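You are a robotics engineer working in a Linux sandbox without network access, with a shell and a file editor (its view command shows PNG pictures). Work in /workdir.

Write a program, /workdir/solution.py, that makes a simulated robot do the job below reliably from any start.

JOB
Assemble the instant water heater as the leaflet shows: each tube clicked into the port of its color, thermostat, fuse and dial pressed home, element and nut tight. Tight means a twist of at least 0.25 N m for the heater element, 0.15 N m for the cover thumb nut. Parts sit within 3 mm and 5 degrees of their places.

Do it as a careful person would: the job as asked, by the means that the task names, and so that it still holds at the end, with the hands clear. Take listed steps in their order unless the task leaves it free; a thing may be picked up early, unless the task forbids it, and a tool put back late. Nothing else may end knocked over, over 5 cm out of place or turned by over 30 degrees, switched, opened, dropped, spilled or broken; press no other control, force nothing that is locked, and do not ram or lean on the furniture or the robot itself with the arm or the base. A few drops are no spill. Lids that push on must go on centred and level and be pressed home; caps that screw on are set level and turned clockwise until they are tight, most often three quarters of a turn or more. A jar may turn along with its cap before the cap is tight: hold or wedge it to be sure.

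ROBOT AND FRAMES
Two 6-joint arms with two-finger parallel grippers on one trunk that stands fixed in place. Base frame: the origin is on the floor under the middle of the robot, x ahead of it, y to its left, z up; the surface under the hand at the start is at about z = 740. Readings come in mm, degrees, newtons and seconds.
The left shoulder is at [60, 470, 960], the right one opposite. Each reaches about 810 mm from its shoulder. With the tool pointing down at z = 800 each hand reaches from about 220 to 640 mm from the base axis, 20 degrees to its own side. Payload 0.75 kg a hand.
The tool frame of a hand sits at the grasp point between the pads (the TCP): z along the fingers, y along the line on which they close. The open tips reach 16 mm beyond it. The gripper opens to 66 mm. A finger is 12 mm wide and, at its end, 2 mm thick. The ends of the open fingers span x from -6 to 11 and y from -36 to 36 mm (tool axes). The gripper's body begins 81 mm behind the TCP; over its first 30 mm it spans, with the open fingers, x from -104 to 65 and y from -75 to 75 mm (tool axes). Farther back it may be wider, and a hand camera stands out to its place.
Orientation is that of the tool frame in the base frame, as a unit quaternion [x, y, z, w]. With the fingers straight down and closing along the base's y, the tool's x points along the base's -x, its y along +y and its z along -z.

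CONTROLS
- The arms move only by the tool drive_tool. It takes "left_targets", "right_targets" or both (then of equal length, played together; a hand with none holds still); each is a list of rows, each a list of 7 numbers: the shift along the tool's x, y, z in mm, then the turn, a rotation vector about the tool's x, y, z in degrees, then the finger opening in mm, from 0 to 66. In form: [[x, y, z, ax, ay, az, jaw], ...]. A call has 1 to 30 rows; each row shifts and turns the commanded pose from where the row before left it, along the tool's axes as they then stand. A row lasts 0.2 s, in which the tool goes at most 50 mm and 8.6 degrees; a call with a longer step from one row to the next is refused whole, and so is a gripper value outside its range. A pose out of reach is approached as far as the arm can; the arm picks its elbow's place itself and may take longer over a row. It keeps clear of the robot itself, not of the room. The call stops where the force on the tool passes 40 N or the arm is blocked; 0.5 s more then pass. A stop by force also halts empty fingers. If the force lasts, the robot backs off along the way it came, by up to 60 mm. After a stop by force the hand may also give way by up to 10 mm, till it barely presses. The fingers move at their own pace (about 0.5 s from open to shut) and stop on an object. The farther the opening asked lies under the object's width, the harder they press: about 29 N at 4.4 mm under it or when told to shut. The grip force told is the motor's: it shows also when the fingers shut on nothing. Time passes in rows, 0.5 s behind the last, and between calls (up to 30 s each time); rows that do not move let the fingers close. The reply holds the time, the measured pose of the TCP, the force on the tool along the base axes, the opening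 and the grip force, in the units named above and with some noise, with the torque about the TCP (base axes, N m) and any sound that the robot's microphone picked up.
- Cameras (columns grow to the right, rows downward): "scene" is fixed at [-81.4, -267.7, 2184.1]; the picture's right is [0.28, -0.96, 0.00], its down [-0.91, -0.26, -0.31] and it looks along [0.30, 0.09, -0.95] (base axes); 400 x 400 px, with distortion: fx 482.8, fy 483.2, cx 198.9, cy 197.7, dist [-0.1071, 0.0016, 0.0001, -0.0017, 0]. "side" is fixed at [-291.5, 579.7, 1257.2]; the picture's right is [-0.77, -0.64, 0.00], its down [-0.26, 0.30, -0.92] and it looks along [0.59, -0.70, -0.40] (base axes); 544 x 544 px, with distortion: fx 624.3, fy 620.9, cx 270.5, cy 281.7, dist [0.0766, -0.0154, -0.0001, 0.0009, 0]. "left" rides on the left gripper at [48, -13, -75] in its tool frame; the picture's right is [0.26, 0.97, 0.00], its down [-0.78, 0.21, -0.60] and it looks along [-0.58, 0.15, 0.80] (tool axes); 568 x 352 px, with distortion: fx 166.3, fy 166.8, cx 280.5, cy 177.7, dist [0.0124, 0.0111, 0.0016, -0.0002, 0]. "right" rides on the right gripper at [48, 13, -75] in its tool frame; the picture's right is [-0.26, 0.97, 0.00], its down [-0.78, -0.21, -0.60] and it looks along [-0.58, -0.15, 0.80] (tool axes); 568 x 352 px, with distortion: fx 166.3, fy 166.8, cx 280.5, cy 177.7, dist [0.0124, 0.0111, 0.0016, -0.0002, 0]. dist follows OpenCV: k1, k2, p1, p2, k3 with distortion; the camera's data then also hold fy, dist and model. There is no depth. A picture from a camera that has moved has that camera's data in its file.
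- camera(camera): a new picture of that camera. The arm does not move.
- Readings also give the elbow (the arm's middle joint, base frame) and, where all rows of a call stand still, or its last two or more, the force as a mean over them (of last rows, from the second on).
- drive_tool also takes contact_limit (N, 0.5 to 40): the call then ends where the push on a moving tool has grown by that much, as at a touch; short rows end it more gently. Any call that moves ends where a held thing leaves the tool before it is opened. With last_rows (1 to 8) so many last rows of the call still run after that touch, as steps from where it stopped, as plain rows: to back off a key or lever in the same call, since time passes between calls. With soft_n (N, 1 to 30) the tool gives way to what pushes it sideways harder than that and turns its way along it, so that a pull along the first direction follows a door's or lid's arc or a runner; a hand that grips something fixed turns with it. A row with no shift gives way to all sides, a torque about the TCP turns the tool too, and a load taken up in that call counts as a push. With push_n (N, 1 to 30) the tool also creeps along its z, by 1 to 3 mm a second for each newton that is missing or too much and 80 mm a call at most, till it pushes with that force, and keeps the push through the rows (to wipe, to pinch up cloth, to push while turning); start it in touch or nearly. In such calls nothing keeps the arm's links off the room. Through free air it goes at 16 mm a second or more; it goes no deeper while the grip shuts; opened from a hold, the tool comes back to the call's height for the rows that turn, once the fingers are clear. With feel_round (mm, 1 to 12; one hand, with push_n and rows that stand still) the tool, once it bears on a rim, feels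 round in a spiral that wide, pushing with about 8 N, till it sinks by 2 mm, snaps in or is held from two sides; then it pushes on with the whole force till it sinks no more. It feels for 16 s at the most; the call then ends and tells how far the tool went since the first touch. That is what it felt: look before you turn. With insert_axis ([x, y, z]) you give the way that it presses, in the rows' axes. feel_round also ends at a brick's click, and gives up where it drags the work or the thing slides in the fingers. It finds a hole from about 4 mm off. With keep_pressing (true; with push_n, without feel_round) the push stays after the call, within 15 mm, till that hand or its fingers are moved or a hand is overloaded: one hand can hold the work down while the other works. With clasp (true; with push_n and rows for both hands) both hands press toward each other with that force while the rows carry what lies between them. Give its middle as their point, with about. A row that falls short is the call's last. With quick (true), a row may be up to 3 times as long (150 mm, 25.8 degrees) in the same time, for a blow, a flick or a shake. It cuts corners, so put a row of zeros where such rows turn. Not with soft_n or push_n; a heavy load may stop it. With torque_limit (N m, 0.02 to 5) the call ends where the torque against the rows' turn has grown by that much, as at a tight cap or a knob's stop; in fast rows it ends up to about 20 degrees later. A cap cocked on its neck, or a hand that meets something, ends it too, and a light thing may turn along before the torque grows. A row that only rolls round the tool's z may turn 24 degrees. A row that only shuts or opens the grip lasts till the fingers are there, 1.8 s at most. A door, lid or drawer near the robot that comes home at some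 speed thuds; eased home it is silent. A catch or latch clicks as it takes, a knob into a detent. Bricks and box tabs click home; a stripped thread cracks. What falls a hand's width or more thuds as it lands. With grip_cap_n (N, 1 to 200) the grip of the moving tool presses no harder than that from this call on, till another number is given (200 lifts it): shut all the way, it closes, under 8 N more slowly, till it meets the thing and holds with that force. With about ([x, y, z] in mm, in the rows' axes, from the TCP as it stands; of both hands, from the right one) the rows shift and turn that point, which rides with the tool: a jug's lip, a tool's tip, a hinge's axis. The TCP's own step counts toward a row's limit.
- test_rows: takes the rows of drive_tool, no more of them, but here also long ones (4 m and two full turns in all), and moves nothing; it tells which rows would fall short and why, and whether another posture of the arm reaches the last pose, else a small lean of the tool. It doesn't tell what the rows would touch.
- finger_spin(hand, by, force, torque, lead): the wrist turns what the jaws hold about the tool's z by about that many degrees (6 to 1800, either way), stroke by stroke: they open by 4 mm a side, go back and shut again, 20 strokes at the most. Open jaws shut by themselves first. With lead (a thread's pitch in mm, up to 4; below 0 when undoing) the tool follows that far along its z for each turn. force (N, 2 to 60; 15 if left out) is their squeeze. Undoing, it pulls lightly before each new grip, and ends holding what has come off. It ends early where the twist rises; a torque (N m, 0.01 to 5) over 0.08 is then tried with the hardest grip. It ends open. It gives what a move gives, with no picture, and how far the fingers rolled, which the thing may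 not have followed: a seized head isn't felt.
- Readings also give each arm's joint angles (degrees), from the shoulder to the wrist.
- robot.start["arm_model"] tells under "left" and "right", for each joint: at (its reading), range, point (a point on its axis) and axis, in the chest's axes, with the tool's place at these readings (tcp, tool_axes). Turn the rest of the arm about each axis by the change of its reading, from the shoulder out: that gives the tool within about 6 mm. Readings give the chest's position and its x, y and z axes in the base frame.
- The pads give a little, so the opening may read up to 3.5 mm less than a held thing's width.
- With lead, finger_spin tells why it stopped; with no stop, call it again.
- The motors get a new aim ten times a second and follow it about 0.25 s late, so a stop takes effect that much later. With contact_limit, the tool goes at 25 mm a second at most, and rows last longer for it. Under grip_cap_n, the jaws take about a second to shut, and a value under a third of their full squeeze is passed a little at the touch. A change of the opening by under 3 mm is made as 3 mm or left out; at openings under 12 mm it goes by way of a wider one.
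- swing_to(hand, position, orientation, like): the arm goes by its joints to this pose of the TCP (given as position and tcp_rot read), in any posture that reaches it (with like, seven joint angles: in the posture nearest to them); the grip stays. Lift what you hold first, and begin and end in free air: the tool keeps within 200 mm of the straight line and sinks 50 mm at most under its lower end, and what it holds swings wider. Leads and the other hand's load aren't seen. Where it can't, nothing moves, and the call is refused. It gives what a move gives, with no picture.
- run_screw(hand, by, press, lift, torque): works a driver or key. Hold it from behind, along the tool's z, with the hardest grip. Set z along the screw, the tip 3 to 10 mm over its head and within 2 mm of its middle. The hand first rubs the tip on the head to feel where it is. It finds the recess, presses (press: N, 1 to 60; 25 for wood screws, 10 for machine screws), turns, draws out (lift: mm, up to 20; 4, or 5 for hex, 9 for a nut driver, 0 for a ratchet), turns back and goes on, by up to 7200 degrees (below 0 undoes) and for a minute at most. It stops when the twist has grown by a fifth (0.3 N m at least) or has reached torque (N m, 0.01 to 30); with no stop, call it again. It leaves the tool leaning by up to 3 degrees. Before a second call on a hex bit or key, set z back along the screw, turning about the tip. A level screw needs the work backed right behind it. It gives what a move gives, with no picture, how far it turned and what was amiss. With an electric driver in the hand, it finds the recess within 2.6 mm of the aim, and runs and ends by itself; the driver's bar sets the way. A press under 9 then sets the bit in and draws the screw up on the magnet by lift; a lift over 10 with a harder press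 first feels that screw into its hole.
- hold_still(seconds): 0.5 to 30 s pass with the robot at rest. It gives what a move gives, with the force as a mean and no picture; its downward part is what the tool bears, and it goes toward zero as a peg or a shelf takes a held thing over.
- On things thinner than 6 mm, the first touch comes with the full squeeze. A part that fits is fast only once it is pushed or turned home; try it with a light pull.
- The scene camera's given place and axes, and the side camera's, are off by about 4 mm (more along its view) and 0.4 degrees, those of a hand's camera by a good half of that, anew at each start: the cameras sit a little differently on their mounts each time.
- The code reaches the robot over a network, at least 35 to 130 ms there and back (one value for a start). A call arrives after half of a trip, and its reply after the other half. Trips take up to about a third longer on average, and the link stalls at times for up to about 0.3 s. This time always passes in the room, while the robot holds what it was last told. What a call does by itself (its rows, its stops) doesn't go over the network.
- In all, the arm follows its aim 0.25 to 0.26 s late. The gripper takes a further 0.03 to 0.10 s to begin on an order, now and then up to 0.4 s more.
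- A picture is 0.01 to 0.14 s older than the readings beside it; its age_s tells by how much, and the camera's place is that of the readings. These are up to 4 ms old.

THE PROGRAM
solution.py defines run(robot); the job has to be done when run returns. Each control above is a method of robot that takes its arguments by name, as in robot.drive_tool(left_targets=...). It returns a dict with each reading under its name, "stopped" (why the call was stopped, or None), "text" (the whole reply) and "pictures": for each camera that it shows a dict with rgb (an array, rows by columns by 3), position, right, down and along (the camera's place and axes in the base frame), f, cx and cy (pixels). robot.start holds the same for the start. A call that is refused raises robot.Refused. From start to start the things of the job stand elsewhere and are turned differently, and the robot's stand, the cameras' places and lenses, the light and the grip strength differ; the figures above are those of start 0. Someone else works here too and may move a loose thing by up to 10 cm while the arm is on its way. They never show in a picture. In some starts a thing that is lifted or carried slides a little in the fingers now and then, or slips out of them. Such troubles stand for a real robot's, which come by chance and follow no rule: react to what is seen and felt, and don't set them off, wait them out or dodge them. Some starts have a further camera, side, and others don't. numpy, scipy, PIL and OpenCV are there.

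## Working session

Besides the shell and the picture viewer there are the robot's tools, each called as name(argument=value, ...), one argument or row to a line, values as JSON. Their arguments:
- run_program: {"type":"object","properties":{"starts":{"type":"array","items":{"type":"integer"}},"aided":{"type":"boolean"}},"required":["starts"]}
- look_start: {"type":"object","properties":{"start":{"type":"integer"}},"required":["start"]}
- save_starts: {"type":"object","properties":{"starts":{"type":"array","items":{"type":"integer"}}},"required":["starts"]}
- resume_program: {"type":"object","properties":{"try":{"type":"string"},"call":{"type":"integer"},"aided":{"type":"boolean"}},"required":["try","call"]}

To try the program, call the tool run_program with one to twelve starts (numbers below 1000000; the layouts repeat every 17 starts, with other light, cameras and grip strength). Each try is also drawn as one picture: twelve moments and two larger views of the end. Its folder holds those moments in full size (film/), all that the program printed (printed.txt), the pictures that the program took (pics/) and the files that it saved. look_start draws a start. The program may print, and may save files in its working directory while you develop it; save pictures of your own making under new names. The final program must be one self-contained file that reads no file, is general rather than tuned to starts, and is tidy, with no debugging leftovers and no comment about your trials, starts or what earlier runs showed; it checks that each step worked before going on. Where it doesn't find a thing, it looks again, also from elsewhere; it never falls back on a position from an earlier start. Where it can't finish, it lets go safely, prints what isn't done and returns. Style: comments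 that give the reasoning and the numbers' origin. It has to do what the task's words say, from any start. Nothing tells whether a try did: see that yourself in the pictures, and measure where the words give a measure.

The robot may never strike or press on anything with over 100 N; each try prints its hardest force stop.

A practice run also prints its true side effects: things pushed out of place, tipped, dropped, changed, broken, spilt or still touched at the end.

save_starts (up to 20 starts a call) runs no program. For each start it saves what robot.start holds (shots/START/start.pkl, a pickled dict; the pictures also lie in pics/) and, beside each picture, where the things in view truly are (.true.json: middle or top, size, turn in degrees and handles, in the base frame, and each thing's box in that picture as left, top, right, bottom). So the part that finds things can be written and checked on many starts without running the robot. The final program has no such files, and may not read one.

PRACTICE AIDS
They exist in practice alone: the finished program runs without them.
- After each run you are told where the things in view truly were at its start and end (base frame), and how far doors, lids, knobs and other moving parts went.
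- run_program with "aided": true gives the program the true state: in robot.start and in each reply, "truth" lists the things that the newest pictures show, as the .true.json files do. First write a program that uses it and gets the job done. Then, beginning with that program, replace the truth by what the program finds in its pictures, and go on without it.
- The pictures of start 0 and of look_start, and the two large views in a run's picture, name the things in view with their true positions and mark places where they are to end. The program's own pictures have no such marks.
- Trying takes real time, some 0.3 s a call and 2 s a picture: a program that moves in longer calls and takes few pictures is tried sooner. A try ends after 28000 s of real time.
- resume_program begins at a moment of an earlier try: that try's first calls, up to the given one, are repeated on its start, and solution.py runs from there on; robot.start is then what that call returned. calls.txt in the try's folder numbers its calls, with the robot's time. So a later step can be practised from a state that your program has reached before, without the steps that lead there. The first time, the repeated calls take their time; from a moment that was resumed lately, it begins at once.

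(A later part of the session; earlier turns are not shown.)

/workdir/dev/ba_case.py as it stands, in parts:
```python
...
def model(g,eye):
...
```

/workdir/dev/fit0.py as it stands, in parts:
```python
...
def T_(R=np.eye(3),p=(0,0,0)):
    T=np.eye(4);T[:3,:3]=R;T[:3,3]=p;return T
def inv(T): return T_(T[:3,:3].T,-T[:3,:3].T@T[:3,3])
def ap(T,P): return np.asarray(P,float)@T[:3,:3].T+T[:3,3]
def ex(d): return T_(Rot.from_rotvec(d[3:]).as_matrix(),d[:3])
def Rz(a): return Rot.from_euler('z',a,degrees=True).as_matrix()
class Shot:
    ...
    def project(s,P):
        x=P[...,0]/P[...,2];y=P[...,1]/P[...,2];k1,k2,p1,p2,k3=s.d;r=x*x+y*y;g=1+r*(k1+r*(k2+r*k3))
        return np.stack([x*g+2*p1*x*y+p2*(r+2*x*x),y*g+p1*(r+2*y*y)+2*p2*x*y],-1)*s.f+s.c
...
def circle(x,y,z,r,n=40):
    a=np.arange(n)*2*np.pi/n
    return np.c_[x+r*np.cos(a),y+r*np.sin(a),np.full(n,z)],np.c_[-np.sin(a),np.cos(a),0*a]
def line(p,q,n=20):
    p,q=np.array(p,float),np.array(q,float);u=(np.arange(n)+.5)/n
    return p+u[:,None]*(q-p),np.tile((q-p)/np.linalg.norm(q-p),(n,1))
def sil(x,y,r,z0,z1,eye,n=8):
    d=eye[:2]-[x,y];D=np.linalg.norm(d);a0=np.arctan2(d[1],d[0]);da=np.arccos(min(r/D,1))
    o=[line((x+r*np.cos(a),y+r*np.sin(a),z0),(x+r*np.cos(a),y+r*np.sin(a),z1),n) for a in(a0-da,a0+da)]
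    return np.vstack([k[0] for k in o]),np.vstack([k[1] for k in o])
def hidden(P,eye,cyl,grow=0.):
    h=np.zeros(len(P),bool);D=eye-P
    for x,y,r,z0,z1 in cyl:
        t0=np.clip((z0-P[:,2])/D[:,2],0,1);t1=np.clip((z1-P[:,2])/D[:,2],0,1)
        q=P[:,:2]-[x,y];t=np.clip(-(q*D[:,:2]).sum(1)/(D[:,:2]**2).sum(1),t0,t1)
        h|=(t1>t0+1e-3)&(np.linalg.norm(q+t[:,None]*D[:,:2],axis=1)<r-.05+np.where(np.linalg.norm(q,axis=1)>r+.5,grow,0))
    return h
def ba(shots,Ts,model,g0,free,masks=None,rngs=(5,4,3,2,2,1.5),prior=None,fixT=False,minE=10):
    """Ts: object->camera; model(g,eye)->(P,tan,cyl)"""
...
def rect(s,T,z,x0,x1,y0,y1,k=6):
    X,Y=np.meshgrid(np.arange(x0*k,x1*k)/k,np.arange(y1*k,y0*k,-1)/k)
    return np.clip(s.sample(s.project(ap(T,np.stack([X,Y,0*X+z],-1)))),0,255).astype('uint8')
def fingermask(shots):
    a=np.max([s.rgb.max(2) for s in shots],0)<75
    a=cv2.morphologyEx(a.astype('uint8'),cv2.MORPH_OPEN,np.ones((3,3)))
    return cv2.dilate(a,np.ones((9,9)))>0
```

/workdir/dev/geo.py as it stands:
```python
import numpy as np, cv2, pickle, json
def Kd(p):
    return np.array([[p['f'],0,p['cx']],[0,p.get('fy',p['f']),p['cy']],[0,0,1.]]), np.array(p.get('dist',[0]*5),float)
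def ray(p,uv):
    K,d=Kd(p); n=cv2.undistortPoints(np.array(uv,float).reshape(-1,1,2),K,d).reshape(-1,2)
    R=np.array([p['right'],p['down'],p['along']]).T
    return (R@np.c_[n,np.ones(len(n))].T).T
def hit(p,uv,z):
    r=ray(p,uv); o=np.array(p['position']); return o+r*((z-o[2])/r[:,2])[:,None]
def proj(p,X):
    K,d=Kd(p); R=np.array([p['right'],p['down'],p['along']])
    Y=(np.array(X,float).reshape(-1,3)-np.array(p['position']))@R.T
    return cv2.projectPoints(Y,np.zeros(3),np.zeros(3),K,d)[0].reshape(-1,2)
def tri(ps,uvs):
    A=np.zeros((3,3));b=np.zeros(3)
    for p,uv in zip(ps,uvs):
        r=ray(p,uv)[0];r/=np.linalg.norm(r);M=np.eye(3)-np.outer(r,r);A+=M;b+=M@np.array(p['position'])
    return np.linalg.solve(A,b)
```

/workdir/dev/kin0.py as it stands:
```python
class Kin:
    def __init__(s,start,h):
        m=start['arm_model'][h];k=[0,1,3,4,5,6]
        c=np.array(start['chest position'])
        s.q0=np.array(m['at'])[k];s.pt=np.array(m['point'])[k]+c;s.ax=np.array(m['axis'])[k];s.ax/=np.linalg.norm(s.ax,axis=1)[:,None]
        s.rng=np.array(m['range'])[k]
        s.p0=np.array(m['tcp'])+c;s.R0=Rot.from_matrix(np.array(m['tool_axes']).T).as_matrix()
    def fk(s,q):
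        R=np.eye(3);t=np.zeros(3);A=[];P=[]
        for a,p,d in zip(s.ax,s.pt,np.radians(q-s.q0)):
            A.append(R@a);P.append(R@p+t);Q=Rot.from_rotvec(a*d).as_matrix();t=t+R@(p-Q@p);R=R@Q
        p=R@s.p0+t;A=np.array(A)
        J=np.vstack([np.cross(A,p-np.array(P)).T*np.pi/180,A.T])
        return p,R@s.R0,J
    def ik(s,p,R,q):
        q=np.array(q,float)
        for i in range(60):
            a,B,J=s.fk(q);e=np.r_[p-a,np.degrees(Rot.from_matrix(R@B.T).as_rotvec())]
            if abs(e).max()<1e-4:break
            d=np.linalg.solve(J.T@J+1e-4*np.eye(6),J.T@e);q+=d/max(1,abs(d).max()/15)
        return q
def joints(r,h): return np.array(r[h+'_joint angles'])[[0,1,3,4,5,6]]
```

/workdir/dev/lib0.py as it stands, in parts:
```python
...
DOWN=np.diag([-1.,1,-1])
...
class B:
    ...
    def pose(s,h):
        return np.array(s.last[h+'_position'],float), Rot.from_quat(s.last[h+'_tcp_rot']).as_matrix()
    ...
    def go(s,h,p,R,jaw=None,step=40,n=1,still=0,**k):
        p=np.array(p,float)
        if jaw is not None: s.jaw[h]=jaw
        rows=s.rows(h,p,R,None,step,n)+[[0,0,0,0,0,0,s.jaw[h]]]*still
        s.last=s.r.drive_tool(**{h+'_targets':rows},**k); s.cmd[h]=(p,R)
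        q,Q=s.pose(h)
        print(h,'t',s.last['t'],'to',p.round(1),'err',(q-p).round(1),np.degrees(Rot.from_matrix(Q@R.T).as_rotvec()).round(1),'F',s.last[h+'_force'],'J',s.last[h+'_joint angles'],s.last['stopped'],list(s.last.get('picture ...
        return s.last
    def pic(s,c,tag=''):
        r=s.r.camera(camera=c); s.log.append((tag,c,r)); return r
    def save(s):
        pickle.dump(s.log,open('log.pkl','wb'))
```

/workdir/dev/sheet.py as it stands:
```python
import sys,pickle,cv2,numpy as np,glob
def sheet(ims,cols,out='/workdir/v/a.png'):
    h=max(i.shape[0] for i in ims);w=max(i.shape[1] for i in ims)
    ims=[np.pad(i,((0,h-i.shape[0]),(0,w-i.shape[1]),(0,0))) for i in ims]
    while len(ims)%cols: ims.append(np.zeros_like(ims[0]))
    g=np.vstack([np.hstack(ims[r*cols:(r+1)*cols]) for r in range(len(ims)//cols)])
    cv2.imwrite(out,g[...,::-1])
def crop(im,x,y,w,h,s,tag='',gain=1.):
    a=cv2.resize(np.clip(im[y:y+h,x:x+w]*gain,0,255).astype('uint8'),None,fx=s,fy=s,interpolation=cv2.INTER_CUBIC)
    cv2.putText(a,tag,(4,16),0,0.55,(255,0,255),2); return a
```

```bash
cd /workdir/dev; cat >> fit0.py <<'E'
def case_model(g,eye):
    o=[];cyl=[]
    for x in (-55,0,55):
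        o+=[circle(x,48,g['ph'],g['pr']),circle(x,48,g['ph'],g['pi'],24),circle(x,48,0,g['pr'])];cyl.append((x,48,g['pr'],0,g['ph']))
    o+=[circle(g['hx'],g['hy'],0,g['hr'])]
    o+=[sil(g['sx'],g['sy'],g['sr'],3,40,eye),circle(g['sx'],g['sy'],g['sh'],g['s2'],16)];cyl.append((g['sx'],g['sy'],g['sr'],0,45))
    c=[(g['l'],g['w'],0),(g['l'],-g['w'],0),(-g['l'],-g['w'],0),(-g['l'],g['w'],0)]
    o+=[line(c[i],c[(i+1)%4],40) for i in range(4)]
    return np.vstack([k[0] for k in o]),np.vstack([k[1] for k in o]),cyl
G=dict(ph=11.6,pr=12,pi=6.6,hx=-46.8,hy=-19.4,hr=13.2,sx=6,sy=-20,sr=3.9,s2=3.1,sh=57,w=66,l=86)
def coarse(s,T,model,g,mask,span=16,step=1.5):
    b=cv2.GaussianBlur(s.rgb,(0,0),1.2);gx=cv2.Sobel(b,-1,1,0)/8;gy=cv2.Sobel(b,-1,0,1)/8
    eye=inv(T)[:3,3];P,t,cyl=model(g,eye);ok=~hidden(P,eye,cyl);P=P[ok][::2];t=t[ok][::2]
    uv=s.project(ap(T,P));u2=s.project(ap(T,P+.1*t))-uv;n=np.c_[-u2[:,1],u2[:,0]];n/=np.linalg.norm(n,axis=1)[:,None]
    o=np.arange(-span,span+.1,step);D=np.array([(a,b,c) for a in o for b in o for c in(-6,0,6)])
    U=np.round(s.project(ap(T,P[None]+D[:,None]))).astype(int);H,W=mask.shape
    ok=(U[...,0]>=0)&(U[...,0]<W)&(U[...,1]>=0)&(U[...,1]<H);x=U[...,0].clip(0,W-1);y=U[...,1].clip(0,H-1)
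    e=np.linalg.norm(gx[y,x]*n[:,:1]+gy[y,x]*n[:,1:],axis=-1);sc=(np.minimum(e,15)*ok*~mask[y,x]).sum(1)
    return T@T_(p=D[sc.argmax()])
E
cat > an2.py <<'E'
from fit0 import *
from sheet import *
exec(open('kin0.py').read())
np.set_printoptions(suppress=True,linewidth=200,precision=2)
L=pickle.load(open('../runs/003_start0/log.pkl','rb'))
st,rec=pickle.load(open('../runs/004_start0/fric.pkl','rb'))
L2=pickle.load(open('../runs/004_start0/log.pkl','rb'))
S=[Shot(L[i][2]['pictures']['right']) for i in range(1,10)]+[Shot(r['pictures']['right']) for t,c,r in L2 if t=='post']
m=fingermask(S)
S+=[Shot(p['pictures']['right']) for q,r,p in rec if p]
K=Kin(st,'right');C=T_(Rz(16),(368,-94,882))
Ts=[]
for s in S:
    E=s.T.copy();E[:3,:3]=Rot.from_rotvec(np.radians([2.6,1,-5.1])).as_matrix()@E[:3,:3];E[:3,3]+=[0,3,4]
    T=coarse(s,inv(E)@C,case_model,G,m)
    Ts+=ba([s],[T],case_model,G,[],[m],rngs=(8,6,4,3,2,1.5))[0]
Ts[:21],g=ba(S[:21],Ts[:21],case_model,G,list(G),[m]*21,rngs=(2,1.5))
print({k:round(float(v),2) for k,v in g.items()})
for s,T in zip(S,Ts):
    E=C@inv(T); print(s.T[:3,3],(E[:3,3]-s.T[:3,3]),np.degrees(Rot.from_matrix(E[:3,:3]@s.T[:3,:3].T).as_rotvec()))
pickle.dump((S,Ts,g),open('case_ba.pkl','wb'))
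sheet([rect(S[k],Ts[k],0,-90,90,-70,70,4) for k in(3,4,7,9)],2)
E
python3 an2.py | grep -v '^n '
```

```text
{'ph': 11.66, 'pr': 11.96, 'pi': 6.54, 'hx': -46.86, 'hy': -19.43, 'hr': 13.29, 'sx': 6.01, 'sy': -20.03, 'sr': 3.94, 's2': 3.13, 'sh': 57.16, 'w': 66.1, 'l': 86.04}
[ 320.2  -83.2 1071.9] [-0.64  5.51  7.76] [ 2.68  1.01 -4.96]
[ 348.8  -82.3 1037.5] [0.12 5.12 7.85] [ 2.76  1.12 -5.1 ]
[ 347.3 -101.2 1037.9] [-5.57  3.5   6.1 ] [ 2.65  1.23 -4.97]
[ 359.  -111.1 1032.9] [-8.59 -1.37  4.54] [ 2.35  1.37 -5.11]
[ 377.2 -116.8 1031.2] [-6.5  -6.46  3.93] [ 2.05  1.53 -5.18]
[ 349.   -81.7 1037.6] [-0.16  5.09  7.94] [ 2.83  1.11 -5.09]
[ 374.6  -62.9 1029.5] [5.62 2.01 8.09] [ 2.28  0.64 -5.23]
[ 376.7 -104.3 1032.2] [5.9  1.45 8.26] [ 2.51  0.51 -5.36]
[ 272.1  -82.8 1032.5] [-0.7   5.86  7.34] [ 2.42  1.13 -5.36]
[ 320.4  -77.2 1085.8] [-1.38  5.27  7.71] [ 2.66  0.91 -4.8 ]
[ 334.6 -105.1 1032. ] [-6.75  2.76  6.68] [ 3.86  2.59 -4.75]
[ 348.5  -93.8 1011.9] [-7.43  1.12  6.4 ] [ 4.72  3.05 -4.26]
[ 314.  -126.2 1077.6] [-4.79  4.21  4.88] [ 1.42  0.15 -4.84]
[ 349.4 -139.1 1056.6] [-3.11  2.69 10.45] [ 1.3   2.32 -5.32]
[ 305.5  -97.  1054.3] [-6.38  3.16  0.53] [ 3.67  0.41 -4.04]
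[ 321.1  -75.4 1145.3] [-1.59  5.34  7.54] [ 2.52  0.83 -4.25]
[ 294.5 -179.9 1044.5] [-3.48  5.31  5.58] [ 4.49  0.96 -4.53]
[ 355.4 -271.6 1006.3] [-5.9  -2.35  6.36] [ 2.3   2.85 -5.56]
[ 307.3 -302.3 1039. ] [-8.    1.37  5.77] [ 2.02  1.05 -5.48]
[ 435.8 -300.3 1039.8] [ 1.64  3.42 -8.19] [ 4.25  2.   -4.05]
[ 201.8  -81.6 1036.7] [-0.7   6.52  6.02] [ 1.94  1.3  -5.39]
[ 342.1  -80.8 1051.7] [-0.15  5.3   7.84] [ 2.69  1.13 -5.  ]
[ 341.   -79.4 1050.8] [-0.1   5.06  7.44] [ 2.75  1.11 -5.05]
[ 337.6  -76.5 1046.7] [-0.47  5.23  7.61] [ 2.58  0.96 -5.09]
[ 334.3  -73.9 1046.3] [0.04 5.13 7.67] [ 2.52  1.07 -5.01]
[ 331.3  -70.8 1044.1] [-0.27  5.19  7.73] [ 2.53  1.03 -5.12]
[ 328.5  -68.  1043.4] [-0.28  5.29  8.04] [ 2.46  1.03 -5.1 ]
[ 329.   -68.3 1043.5] [-0.32  5.29  7.59] [ 2.52  1.01 -5.12]
[ 330.4  -68.7 1043.3] [-0.61  5.28  7.67] [ 2.47  0.97 -5.13]
[ 334.2  -71.8 1041.1] [-0.56  6.49  7.68] [ 2.64  1.01 -5.13]
[ 337.5  -73.7 1041. ] [-0.56  5.47  7.47] [ 2.55  0.98 -5.11]
[ 341.1  -77.  1039.8] [-0.4   5.38  7.79] [ 2.71  1.13 -5.05]
[ 344.1  -80.4 1041.1] [-0.42  5.37  7.69] [ 2.79  1.04 -5.  ]
[ 346.1  -83.3 1042. ] [-0.54  5.52  7.37] [ 2.88  1.06 -5.08]
[ 348.8  -87.2 1043.1] [-0.01  4.99  7.98] [ 2.92  1.06 -5.06]
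[ 351.2  -91.  1044.7] [0.3  5.36 7.77] [ 2.85  1.11 -5.01]
[ 353.8  -95.3 1045.5] [-0.36  5.57  7.86] [ 2.99  1.06 -5.03]
[ 353.1  -96.  1045.9] [-0.43  5.99  7.55] [ 2.86  0.77 -5.04]
[ 351.   -94.3 1046.8] [0.08 5.51 7.51] [ 2.83  1.08 -5.06]
[ 347.8  -91.3 1049.4] [0.03 5.09 7.4 ] [ 2.78  1.03 -5.04]
[ 345.3  -87.9 1049.2] [-0.04  4.71  7.61] [ 2.89  1.16 -5.02]
[ 342.7  -84.4 1048.1] [-0.1   5.31  7.49] [ 2.69  1.01 -5.06]
[ 355.8  -95.3 1045.5] [-1.04  5.99  7.44] [ 2.95  1.08 -5.09]
[ 326.5  -66.2 1041.7] [-0.34  5.4   7.79] [ 2.39  1.04 -5.1 ]
[ 326.   -65.3 1041.4] [-0.06  5.35  7.76] [ 2.39  1.08 -5.1 ]
[ 325.7  -64.5 1041.4] [-0.31  5.24  7.66] [ 2.4   1.06 -5.1 ]/workdir/dev/fit0.py:110: RuntimeWarning: invalid value encountered in cast
  U=np.round(s.project(ap(T,P[None]+D[:,None]))).astype(int);H,W=mask.shape
```

View /workdir/v/a.png

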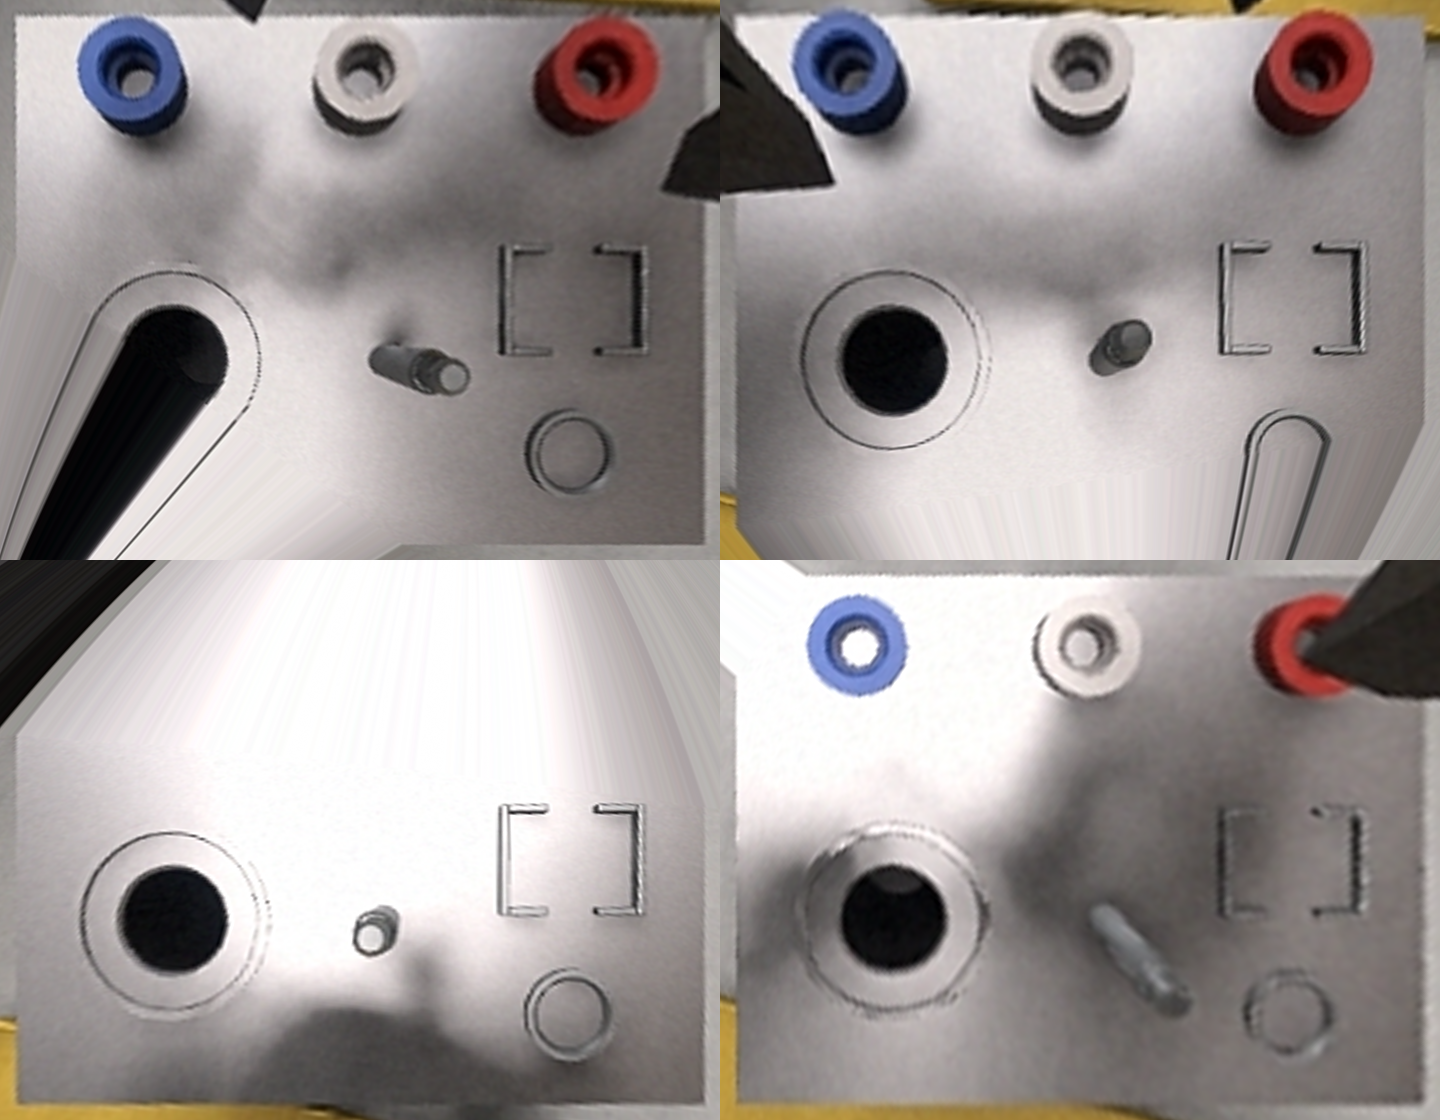

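```bash
cd /workdir/dev; cat > an3.py <<'E'
from fit0 import *
exec(open('kin0.py').read())
np.set_printoptions(suppress=True,linewidth=200,precision=2)
S,Ts,g=pickle.load(open('case_ba.pkl','rb'))
st,rec=pickle.load(open('../runs/004_start0/fric.pkl','rb'))
K=Kin(st,'right')
# camera mount as read
M=[]
for q,r,p in rec:
    if p: M.append(inv(T_(Rot.from_quat(r['right_tcp_rot']).as_matrix(),r['right_position']))@Shot(p['pictures']['right']).T)
print(np.mean(M,0).round(4).tolist(),np.std(M,0))
M=T_(Rot.from_matrix(np.mean(M,0)[:3,:3]).as_matrix(),np.mean(M,0)[:3,3])
# FK check
L2=pickle.load(open('../runs/004_start0/log.pkl','rb'))
for t,c,r in L2:
    if t=='post':
        r=r['move'];p,R,_=K.fk(joints(r,'right'));print(p-r['right_position'],np.degrees(Rot.from_matrix(R@Rot.from_quat(r['right_tcp_rot']).as_matrix().T).as_rotvec()))
idx=[i for i in range(len(S)) if i!=19][:20]+[22,26,30,36]
Q=[]
for i in idx:
    T=S[i].T@inv(M);Q.append(K.ik(T[:3,3],T[:3,:3],[45,20,80,0,80,0]))
def res(x,n,show=False):
    C=T_(Rz(16+x[2]),(368+x[0],-94+x[1],882));r=[]
    for i,q in zip(idx,Q):
        T=S[i].T@inv(M);_,_,J=K.fk(q)
        dq=x[3:9].copy()
        if n>0: dq[1]+=x[15]*J[2,1]/8;dq[2]+=x[16]*J[2,2]/5;dq[4]+=x[17]*J[2,4]/3;dq[3]+=x[18]*J[2,3]/3
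        p,R,_=K.fk(q+dq);E=T_(R,p)@M@ex(np.r_[x[9:12],np.radians(x[12:15])])
        if n>1: E[:3,3]+=x[19:22]
        F=C@inv(Ts[i]);r.append(np.r_[F[:3,3]-E[:3,3],2*np.degrees(Rot.from_matrix(F[:3,:3]@E[:3,:3].T).as_rotvec())])
    if show: print(np.std(r,0),x)
    return np.r_[np.ravel(r),x[:3],x[3:]*.02,x[12:15]]
for n in(0,1,2):
    x=least_squares(res,np.zeros(22),args=(n,)).x;res(x,n,True)
E
python3 an3.py
```

```text
[[-0.2566, -0.7746, -0.578, 48.1848], [0.9665, -0.2056, -0.1535, 12.874], [0.0, -0.5981, 0.8014, -75.4098], [0.0, 0.0, 0.0, 1.0]] [[0.   0.   0.   0.2 ]
 [0.   0.   0.   0.24]
 [0.   0.   0.   0.17]
 [0.   0.   0.   0.  ]]
[-0.03 -0.13 -0.  ] [-0.    0.05  0.02]
[-0.01  0.63 -0.12] [0.05 0.05 0.05]
[ 0.05 -0.31  0.01] [ 0.04 -0.06  0.01]
[-0.17  0.29  0.08] [ 0.07 -0.07  0.14]
[-0.52  0.27 -0.19] [0.07 0.02 0.01]
[0.21 0.1  0.45] [ 0.16 -0.06 -0.06]
[-0.06  0.01  0.6 ] [-0.   -0.05 -0.04]
[ 0.22 -0.11  0.27] [ 0.09 -0.02 -0.06]
[-0.18  0.03 -0.3 ] [ 0.02 -0.06 -0.01]
[-0.43  0.04  0.08] [-0.1   0.05  0.05]
[-0.22 -0.1  -0.02] [-0.06  0.05 -0.08]
[ 0.36 -0.07 -0.19] [ 0.02  0.12 -0.  ]
[0.41 0.52 0.66 0.3  0.22 0.17] [ 1.46  1.84 -0.26 -0.57 -0.38  0.22  2.28 -0.86  4.58  2.28  0.99 -4.29  0.02  0.32  0.24  0.    0.    0.    0.    0.    0.    0.  ]
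[0.44 0.54 0.63 0.31 0.21 0.15] [ 1.39  1.74 -0.26 -0.58 -0.53  0.53  2.29 -0.91  4.58  2.25  1.07 -4.5   0.02  0.32  0.24 -0.13  0.25 -0.08  0.17  0.    0.    0.  ]
[0.37 0.4  0.54 0.28 0.22 0.11] [ 0.    0.   -0.   -0.42  1.18 -1.09  2.31 -1.14  4.47  2.4   0.85 -3.91  0.04  0.28  0.21  0.71 -0.68  0.3   0.38 -2.83 -5.47  4.02]
```

```bash
cd /workdir/dev; cat > lay.py <<'E'
import json,numpy as np
def layout(s):
    T={}
    for c in ['scene','left','right','side']:
        try: j=json.load(open(f'/workdir/shots/{s}/pics/000_{c}.true.json'))
        except: continue
        for t in j['things']: T[t['name']]=t
    return T
if __name__=='__main__':
  F=dict(hole=(-47,-19.4),stud=(6,-20),th=(52,-5),fuse=(52,-43),b=(-55,48),r=(55,48))
  for s in range(17):
    T=layout(s);c=T['instant heater case'];a=np.radians(c['yaw']);R=np.array([[np.cos(a),-np.sin(a)],[np.sin(a),np.cos(a)]])
    d=lambda p,y:int(np.hypot(p[0]-60,p[1]-y))
    P={k:R@v+c['centre'][:2] for k,v in F.items()}
    print(s,'L',[d(P[k],470) for k in('hole','stud','th','fuse')],'R',[d(P[k],-470) for k in F],'Lparts',[d(T[k]['centre'],470) for k in('heater gasket','heater element','thermostat','thermal fuse','wiring cover')],'Relem',d(T['heater element']['centre'],-470),'Rparts',[d(T[k]['centre'],-470) for k in('thermostat dial','cover thumb nut','blue inlet tube')])
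E
python3 lay.py; python3 -c "
from geo import *
from sheet import *
from lay import layout
ims=[]
for s in range(17):
    p=pickle.load(open(f'../shots/{s}/start.pkl','rb'))['pictures']['scene']
    X,Y=np.meshgrid(np.arange(700,100,-2.),np.arange(450,-650,-2.),indexing='ij')
    uv=proj(p,np.stack([X,Y,0*X+742],-1)).reshape(*X.shape,2).astype('f4')
    im=cv2.remap(p['rgb'],uv[...,0],uv[...,1],cv2.INTER_CUBIC)
    for y in(470,-470):
        for r in(560,): cv2.circle(im,(int((450-y)/2),320),r//2,(255,0,0),1)
    cv2.putText(im,str(s),(5,20),0,.7,(255,255,0),2);ims.append(im)
sheet(ims[:15],3)
"
```

```text
0 L [653, 663, 660, 697] R [436, 480, 527, 508, 473, 558] Lparts [314, 442, 378, 360, 490] Relem 624 Rparts [231, 284, 445]
1 L [571, 624, 671, 669] R [528, 502, 498, 462, 591, 547] Lparts [305, 413, 357, 365, 498] Relem 647 Rparts [222, 283, 438]
2 L [694, 701, 695, 732] R [454, 503, 551, 539, 476, 574] Lparts [403, 514, 458, 459, 592] Relem 631 Rparts [268, 296, 471]
3 L [635, 654, 687, 653] R [607, 555, 514, 505, 631, 527] Lparts [328, 426, 375, 392, 526] Relem 654 Rparts [275, 318, 486]
4 L [604, 657, 704, 702] R [550, 531, 533, 496, 615, 584] Lparts [340, 451, 394, 398, 531] Relem 665 Rparts [282, 322, 491]
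5 L [625, 678, 725, 723] R [558, 543, 550, 512, 624, 602] Lparts [345, 429, 384, 414, 534] Relem 680 Rparts [267, 317, 480]
6 L [763, 710, 663, 669] R [515, 528, 529, 565, 448, 482] Lparts [409, 506, 457, 472, 608] Relem 618 Rparts [257, 269, 449]
7 L [612, 654, 684, 705] R [551, 572, 607, 574, 612, 655] Lparts [323, 423, 372, 387, 521] Relem 673 Rparts [283, 306, 483]
8 L [608, 592, 597, 559] R [556, 515, 471, 497, 525, 434] Lparts [318, 426, 371, 377, 511] Relem 644 Rparts [236, 307, 452]
9 L [681, 726, 759, 778] R [470, 486, 517, 483, 534, 567] Lparts [395, 504, 449, 453, 587] Relem 621 Rparts [258, 274, 453]
10 L [651, 680, 721, 691] R [529, 479, 442, 428, 561, 463] Lparts [371, 492, 431, 420, 552] Relem 589 Rparts [279, 302, 478]
11 L [766, 720, 672, 692] R [492, 522, 539, 569, 431, 503] Lparts [365, 465, 413, 426, 561] Relem 621 Rparts [262, 294, 467]
12 L [623, 656, 697, 669] R [505, 453, 414, 403, 533, 432] Lparts [377, 484, 429, 436, 569] Relem 624 Rparts [271, 290, 468]
13 L [575, 618, 665, 645] R [524, 477, 445, 425, 564, 474] Lparts [360, 474, 416, 414, 547] Relem 638 Rparts [290, 325, 497]
14 L [640, 676, 719, 694] R [539, 491, 460, 440, 578, 488] Lparts [340, 452, 395, 398, 543] Relem 617 Rparts [272, 283, 462]
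15 L [751, 706, 677, 655] R [565, 540, 507, 542, 513, 457] Lparts [364, 471, 417, 423, 557] Relem 599 Rparts [265, 278, 457]
16 L [590, 640, 688, 678] R [512, 475, 459, 429, 567, 502] Lparts [340, 451, 395, 397, 532] Relem 621 Rparts [270, 282, 461]
```

View /workdir/v/a.png

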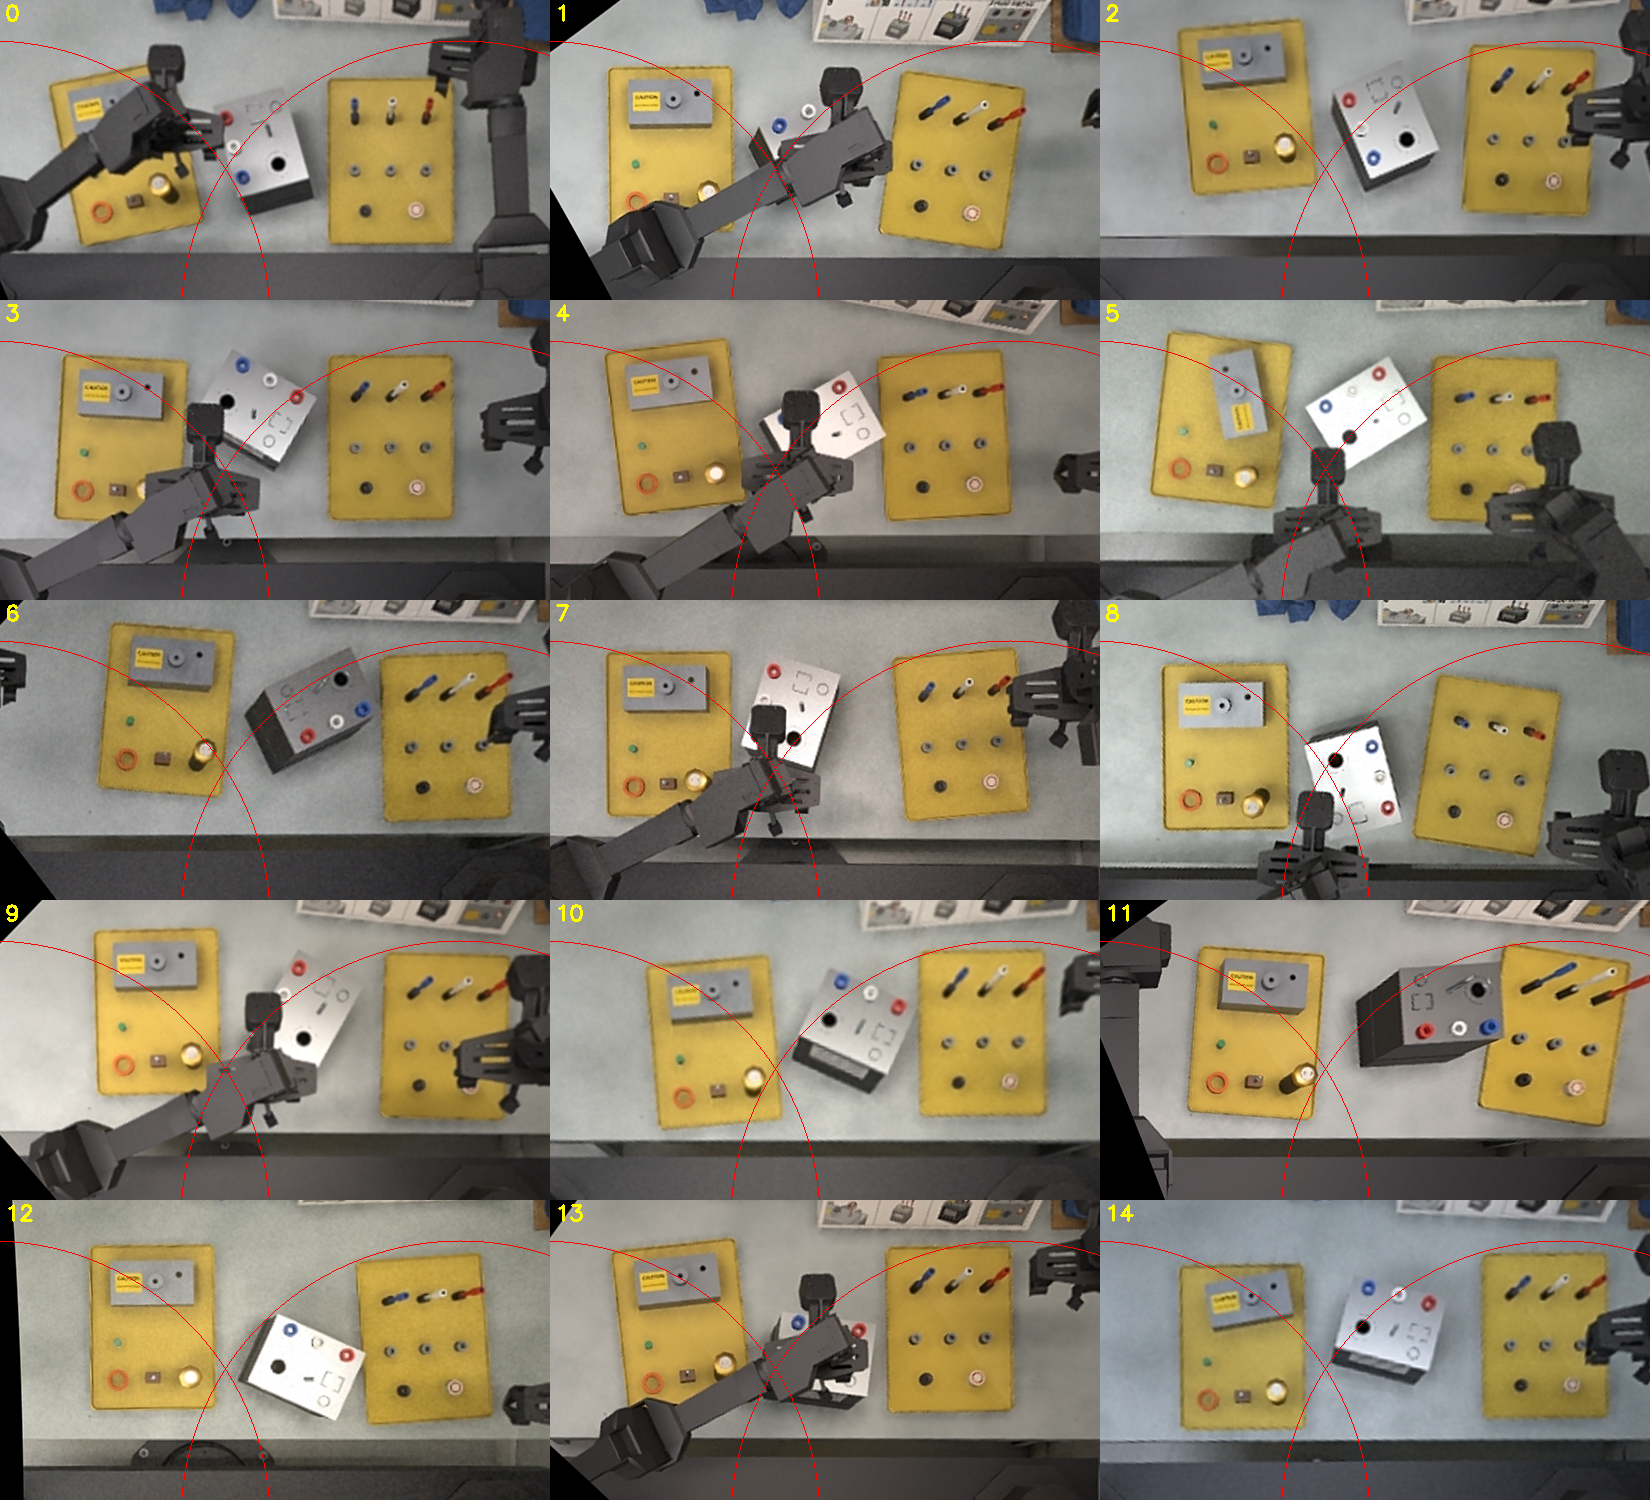

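```bash
cd /workdir/dev; python3 -c "
from fit0 import *
np.set_printoptions(suppress=True,linewidth=200,precision=3)
for s in range(0,17,3):
    d=pickle.load(open(f'../shots/{s}/start.pkl','rb'))
    for h in('left','right'):
        m=d['arm_model'][h];T=T_(Rot.from_matrix(np.array(m['tool_axes']).T).as_matrix(),d[h+'_position'])
        p=d['pictures'][h];M=inv(T)@Shot(p).T
        print(s,h,M[:3,3].round(1),M[:3,2],p['f'],p['fy'],p['cx'],p['cy'],p['dist'])
"
cd /workdir; cat dev/lib0.py dev/kin0.py > solution.py; cat >> solution.py <<'E'
def run(robot):
    b=B(robot)
    b.go('left',[300,350,1000],DOWN)
    h='right';K=Kin(robot.start,h)
    b.go(h,[520,-250,1000],DOWN)
    b.go(h,[520,-220,920],Rz(30)@DOWN,still=2)
    q0=K.ik(*b.cmd[h],joints(b.last,h))
    def path(qs):
        rows=[]
        for q in qs:
            p,R,_=K.fk(q);rr=b.rows(h,p,R,step=49);rows+=rr;b.cmd[h]=(p,R)
        b.last=robot.drive_tool(right_targets=rows)
    rng=np.random.default_rng(0)
    db=np.array([.38,.85,-.65,.25,-.25,.2])
    rec={}
    for name,amps in [('none',[]),('a',[2,-1.8,1.6,-1.4,1.2,-1,.8,-.6]),('b',[2,2,-1.7,-1.7,1.4,1.4,-1.2,-1.2,1,1,-.8,-.8]),('c',[3*(-1)**i*(1-i/18) for i in range(14)]),('d',[1.6*(-1)**i*(1-i/30) for i in range(14)]),('e',[2.2*(-1)**i*(1-i/36) for i in range(26)])]:
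        E=[];EQ=[]
        for k in range(10):
            q=q0+rng.uniform(-1,1,6)*(1.5 if k%2 else .5)
            path([q+a*db for a in amps]+[q])
            p,R=b.pose(h);E.append(Rz(-30)@(p-K.fk(q)[0]));EQ.append(K.ik(p,R,q)-q)
        print(name,np.mean(E,0).round(2),np.std(E,0).round(2),np.mean(EQ,0).round(2),np.std(EQ,0).round(2),b.last['t'])
    # fingers
    b.go(h,[560,-250,900],DOWN)
    for j in(66,55,45,35,25,15,5,0):
        r=b.go(h,*b.cmd[h],jaw=j,still=2);b.pic(h,'jaw');b.log[-1][2]['move']=r;print(r['right_grip_width'])
    b.go(h,[400,-300,1000],DOWN)
    b.go(h,[130,-50,1000],Rz(60)@DOWN)
    b.go(h,[130,-50,900],Rz(60)@DOWN);b.pic(h,'stand')
    for k in range(14):
        r=b.go(h,b.cmd[h][0]-[0,0,12],b.cmd[h][1],still=2)
        if abs(r['right_position'][2]-b.cmd[h][0][2])>22: break
    print(r['text']);b.pic(h,'stand');b.pic('side','stand')
    b.go(h,b.cmd[h][0]+[0,0,150],b.cmd[h][1])
    b.save()
E
```

```text
0 left [ 49.4 -12.  -75.2] [-0.578  0.152  0.801] 166.3 166.8 280.5 177.7 [ 0.012  0.011  0.002 -0.     0.   ]
0 right [ 48.3  12.6 -75.7] [-0.578 -0.153  0.801] 166.3 166.8 280.5 177.7 [ 0.012  0.011  0.002 -0.     0.   ]
3 left [ 47.1 -11.5 -75.1] [-0.576  0.152  0.803] 166.3 166.8 280.5 177.7 [ 0.012  0.011  0.002 -0.     0.   ]
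3 right [ 47.2  13.1 -75.4] [-0.576 -0.153  0.803] 166.3 166.8 280.5 177.7 [ 0.012  0.011  0.002 -0.     0.   ]
6 left [ 46.3 -12.2 -75.3] [-0.576  0.152  0.803] 166.3 166.8 280.5 177.7 [ 0.012  0.011  0.002 -0.     0.   ]
6 right [ 47.2  12.7 -75.3] [-0.576 -0.154  0.803] 166.3 166.8 280.5 177.7 [ 0.012  0.011  0.002 -0.     0.   ]
9 left [ 49.7 -12.2 -75.2] [-0.576  0.153  0.803] 166.3 166.8 280.5 177.7 [ 0.012  0.011  0.002 -0.     0.   ]
9 right [ 48.1  12.7 -75.2] [-0.576 -0.152  0.803] 166.3 166.8 280.5 177.7 [ 0.012  0.011  0.002 -0.     0.   ]
12 left [ 46.6 -13.6 -75. ] [-0.578  0.153  0.802] 166.3 166.8 280.5 177.7 [ 0.012  0.011  0.002 -0.     0.   ]
12 right [ 47.4  12.3 -75.2] [-0.578 -0.152  0.802] 166.3 166.8 280.5 177.7 [ 0.012  0.011  0.002 -0.     0.   ]
15 left [ 47.5 -11.5 -74.9] [-0.576  0.154  0.802] 166.3 166.8 280.5 177.7 [ 0.012  0.011  0.002 -0.     0.   ]
15 right [ 47.3  13.  -75.5] [-0.577 -0.152  0.803] 166.3 166.8 280.5 177.7 [ 0.012  0.011  0.002 -0.     0.   ]
```

run_program(
  starts=[0],
)

```text
start 0: the program ran to its end; ended at 228 s after 93 calls; force stops 0; side effects: none; picture: runs/005_start0/film.png
truly, at the start (base frame, mm): instant heater case middle [368.0, -94.0, 839.0], turned 16.0 degrees; heater gasket middle [275.0, 240.0, 748.0], turned -79.0 degrees; port collet middle [355.0, -264.0, 751.0], turned -90.0 degrees; port collet middle [355.0, -334.0, 751.0], turned -90.0 degrees; port collet middle [355.0, -404.0, 751.0], turned -90.0 degrees; wiring cover middle [475.0, 209.0, 768.0], turned -79.0 degrees; heater element middle [308.0, 103.0, 790.0], turned -79.0 degrees; thermostat middle [294.0, 172.0, 766.0], turned -79.0 degrees; thermal fuse middle [348.0, 254.0, 752.0], turned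 -79.0 degrees; cover thumb nut middle [275.0, -284.0, 750.0], turned -90.0 degrees; thermostat dial middle [275.0, -384.0, 751.0], turned -90.0 degrees; blue inlet tube middle [455.0, -264.0, 794.0], turned -90.0 degrees; white vent tube middle [455.0, -334.0, 794.0], turned -90.0 degrees; red outlet tube middle [455.0, -404.0, 794.0], turned -90.0 degrees; tube tray middle [375.0, -334.0, 757.0], turned -90.0 degrees; heater tray middle [392.0, 192.0, 778.0], turned -79.0 degrees
truly, at the end (base frame, mm): instant heater case middle [368.0, -94.0, 839.0], turned 16.0 degrees; heater gasket middle [275.0, 240.0, 748.0], turned -79.0 degrees; port collet middle [355.0, -264.0, 751.0], turned -90.0 degrees; port collet middle [355.0, -334.0, 751.0], turned -90.0 degrees; port collet middle [355.0, -404.0, 751.0], turned -90.0 degrees; wiring cover middle [475.0, 209.0, 768.0], turned -79.0 degrees; heater element middle [308.0, 103.0, 790.0], turned -79.0 degrees; thermostat middle [294.0, 172.0, 766.0], turned -79.0 degrees; thermal fuse middle [348.0, 254.0, 752.0], turned -79.0 degrees; cover thumb nut middle [275.0, -284.0, 750.0], turned -90.0 degrees; thermostat dial middle [275.0, -384.0, 751.0], turned -90.0 degrees; blue inlet tube middle [455.0, -264.0, 794.0], turned -90.0 degrees; white vent tube middle [455.0, -334.0, 794.0], turned -90.0 degrees; red outlet tube middle [455.0, -404.0, 794.0], turned -90.0 degrees; heater tray middle [392.0, 192.0, 778.0], turned -79.0 degrees; tube tray middle [375.0, -334.0, 757.0], turned -90.0 degrees

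5.9
right t 214.4 to [ 560. -250.  900.] err [ 0.4  2.  -0.8] [-0.2  0.1  0.6] F [0.9, 0.1, 1.1] J [24.0, 43.7, 0.0, 53.3, -0.2, 83.2, 23.4] None []
0.0
right t 216.1 to [ 400. -300. 1000.] err [ 6.6 -1.7 -3.5] [-0.2  0.   0. ] F [9.3, 3.3, 1.7] J [26.0, 6.0, 0.0, 94.7, -0.1, 79.4, 25.9] None []
right t 218.7 to [ 130.  -50. 1000.] err [ 2.9 -5.6 -6.8] [-1.1 -0.8 -0.3] F [-2.6, -11.3, -3.0] J [80.4, 13.5, 0.0, 85.2, -0.9, 82.4, 20.8] None []
right t 219.8 to [130. -50. 900.] err [ 3.  -1.   0.9] [-0.4 -0.7  0. ] F [-1.8, 3.0, 3.5] J [80.5, 18.8, 0.0, 95.7, -0.8, 65.8, 20.7] None []
right t 221.1 to [130. -50. 888.] err [ 3.3 -1.   1.1] [-0.2 -0.8  0.1] F [-0.5, 2.0, 3.6] J [80.5, 19.7, 0.0, 96.7, -0.9, 63.7, 20.7] None []
right t 222.3 to [130. -50. 876.] err [ 3.3 -1.   0.6] [-0.4 -0.7  0.1] F [-0.2, 0.8, 3.4] J [80.5, 20.8, 0.0, 97.6, -0.9, 61.8, 20.7] None []
right t 223.5 to [130. -50. 864.] err [ 3.1 -1.8  0.3] [-0.4 -0.7  0.1] F [-0.6, 1.4, 3.6] J [80.5, 21.8, 0.0, 98.6, -0.9, 59.7, 20.7] None []
right t 224.7 to [130. -50. 852.] err [ 3.1 -1.6  0.4] [-0.4 -0.7  0.3] F [-0.4, 2.7, 3.2] J [80.4, 23.0, 0.0, 99.4, -0.9, 57.8, 20.7] None []
right t 225.4 to [130. -50. 840.] err [ 3.2 -1.7 10.4] [-0.4 -0.7  0.3] F [0.0, 1.4, 3.6] J [80.4, 23.3, 0.0, 99.4, -0.9, 57.6, 20.7] None []
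right t 226.2 to [130. -50. 828.] err [ 3.2 -1.8 22.2] [-0.4 -0.7  0.3] F [-0.4, 1.3, 3.8] J [80.4, 23.3, 0.0, 99.4, -0.9, 57.6, 20.7] None []
t: 226.2
left_position: [296.7, 348.9, 999.3]
left_tcp_rot: [0.001, 1.0, -0.007, -0.001]
left_force: [-0.5, 0.6, 0.0]
left_wrist_torque: [-0.02, -0.01, 0.04]
left_grip_width: 66.1
left_gripper_force: 0.0
left_joint angles: [26.5, -16.4, 0.0, 119.1, 0.8, 77.2, 26.1]
left_elbow: [35.2, 482.1, 1265.1]
right_position: [133.2, -51.8, 850.2]
right_tcp_rot: [-0.502, 0.865, -0.006, 0.004]
right_force: [-0.4, 1.3, 3.8]
right_wrist_torque: [-0.13, 0.07, -0.07]
right_grip_width: 0.0
right_gripper_force: 23.1
right_joint angles: [80.4, 23.3, 0.0, 99.4, -0.9, 57.6, 20.7]
right_elbow: [89.1, -298.9, 1211.9]
right hand out of reach, approached as far as the arm can: row 1 (row 1: the arm would meet the robot's body; short by 12.0 mm and 0.0 degrees)
right joints allow a turn about the tool's z of: [150.0, -190.0]
chest position: [-0.0, 0.0, 959.9]
chest axes: [[1.0, 0.0, 0.0], [0.0, 1.0, 0.0], [0.0, 0.0, 1.0]]
right t 227.8 to [130. -50. 978.] err [ 4.1 -3.7  8.1] [-2.3 -0.6 -0.3] F [0.8, -1.6, -4.9] J [80.4, 14.9, 0.0, 84.6, -0.9, 82.8, 20.7] None []
```

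```bash
cd /workdir; grep -E "^(none|[a-e]) " $(ls -d runs/* | tail -1)/printed.txt
```

```text
none [ 0.1  -2.07 -5.35] [2.15 3.1  5.83] [-0.08  0.86 -0.49 -0.39  0.4   0.12] [0.31 0.53 0.33 0.18 0.27 0.22] 14.4
a [ 0.33 -1.81 -6.92] [0.61 0.44 1.84] [-0.02  1.1  -0.61 -0.47  0.38  0.09] [0.05 0.14 0.19 0.07 0.21 0.1 ] 38.5
b [-0.96 -2.13 -6.68] [0.3  0.56 1.15] [-0.06  0.93 -0.34 -0.47  0.48 -0.08] [0.06 0.15 0.12 0.14 0.11 0.11] 70.4
c [-0.47 -1.55 -6.65] [0.46 0.52 0.87] [-0.    0.89 -0.29 -0.44  0.28  0.06] [0.06 0.1  0.22 0.1  0.17 0.1 ] 106.3
d [ 0.08 -1.77 -5.89] [0.42 0.83 1.85] [-0.04  0.96 -0.56 -0.41  0.45 -0.08] [0.1  0.22 0.18 0.07 0.15 0.1 ] 142.2
e [ 0.23 -1.91 -5.63] [0.29 0.3  0.98] [-0.03  0.94 -0.58 -0.47  0.43 -0.15] [0.03 0.1  0.24 0.07 0.25 0.1 ] 202.1
```

```bash
cd /workdir/dev; python3 -c "
from sheet import *
L=pickle.load(open('../runs/005_start0/log.pkl','rb'))
sheet([crop(r['pictures'][c]['rgb'],190,90,190,130,2.7,str(r['move']['right_grip_width']),1.6) for t,c,r in L if t=='jaw'][::2]+[crop(r['pictures'][c]['rgb'],190,90,190,130,2.7,'0',1.6) for t,c,r in L if t=='jaw'][-1:]+[cv2.resize(L[-1][2]['pictures']['side']['rgb'][150:500,:],(513,351))],3)
from geo import *
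P=[pickle.load(open(f'../shots/{s}/start.pkl','rb'))['pictures']['scene'] for s in range(17)]
# foot of the mast, seen in several starts
print(tri([P[0],P[1],P[2],P[3],P[8],P[9]],[[89,370],[347,341],[203,370],[243,394],[304,83],[311,377]]))
print(tri([P[2],P[6],P[4]],[[34,257],[140,395],[265,398]][:1]+[[34,257]]*0) if 0 else '')
"
```

```text
[-204.74088113    4.13563305  830.292828  ]
```

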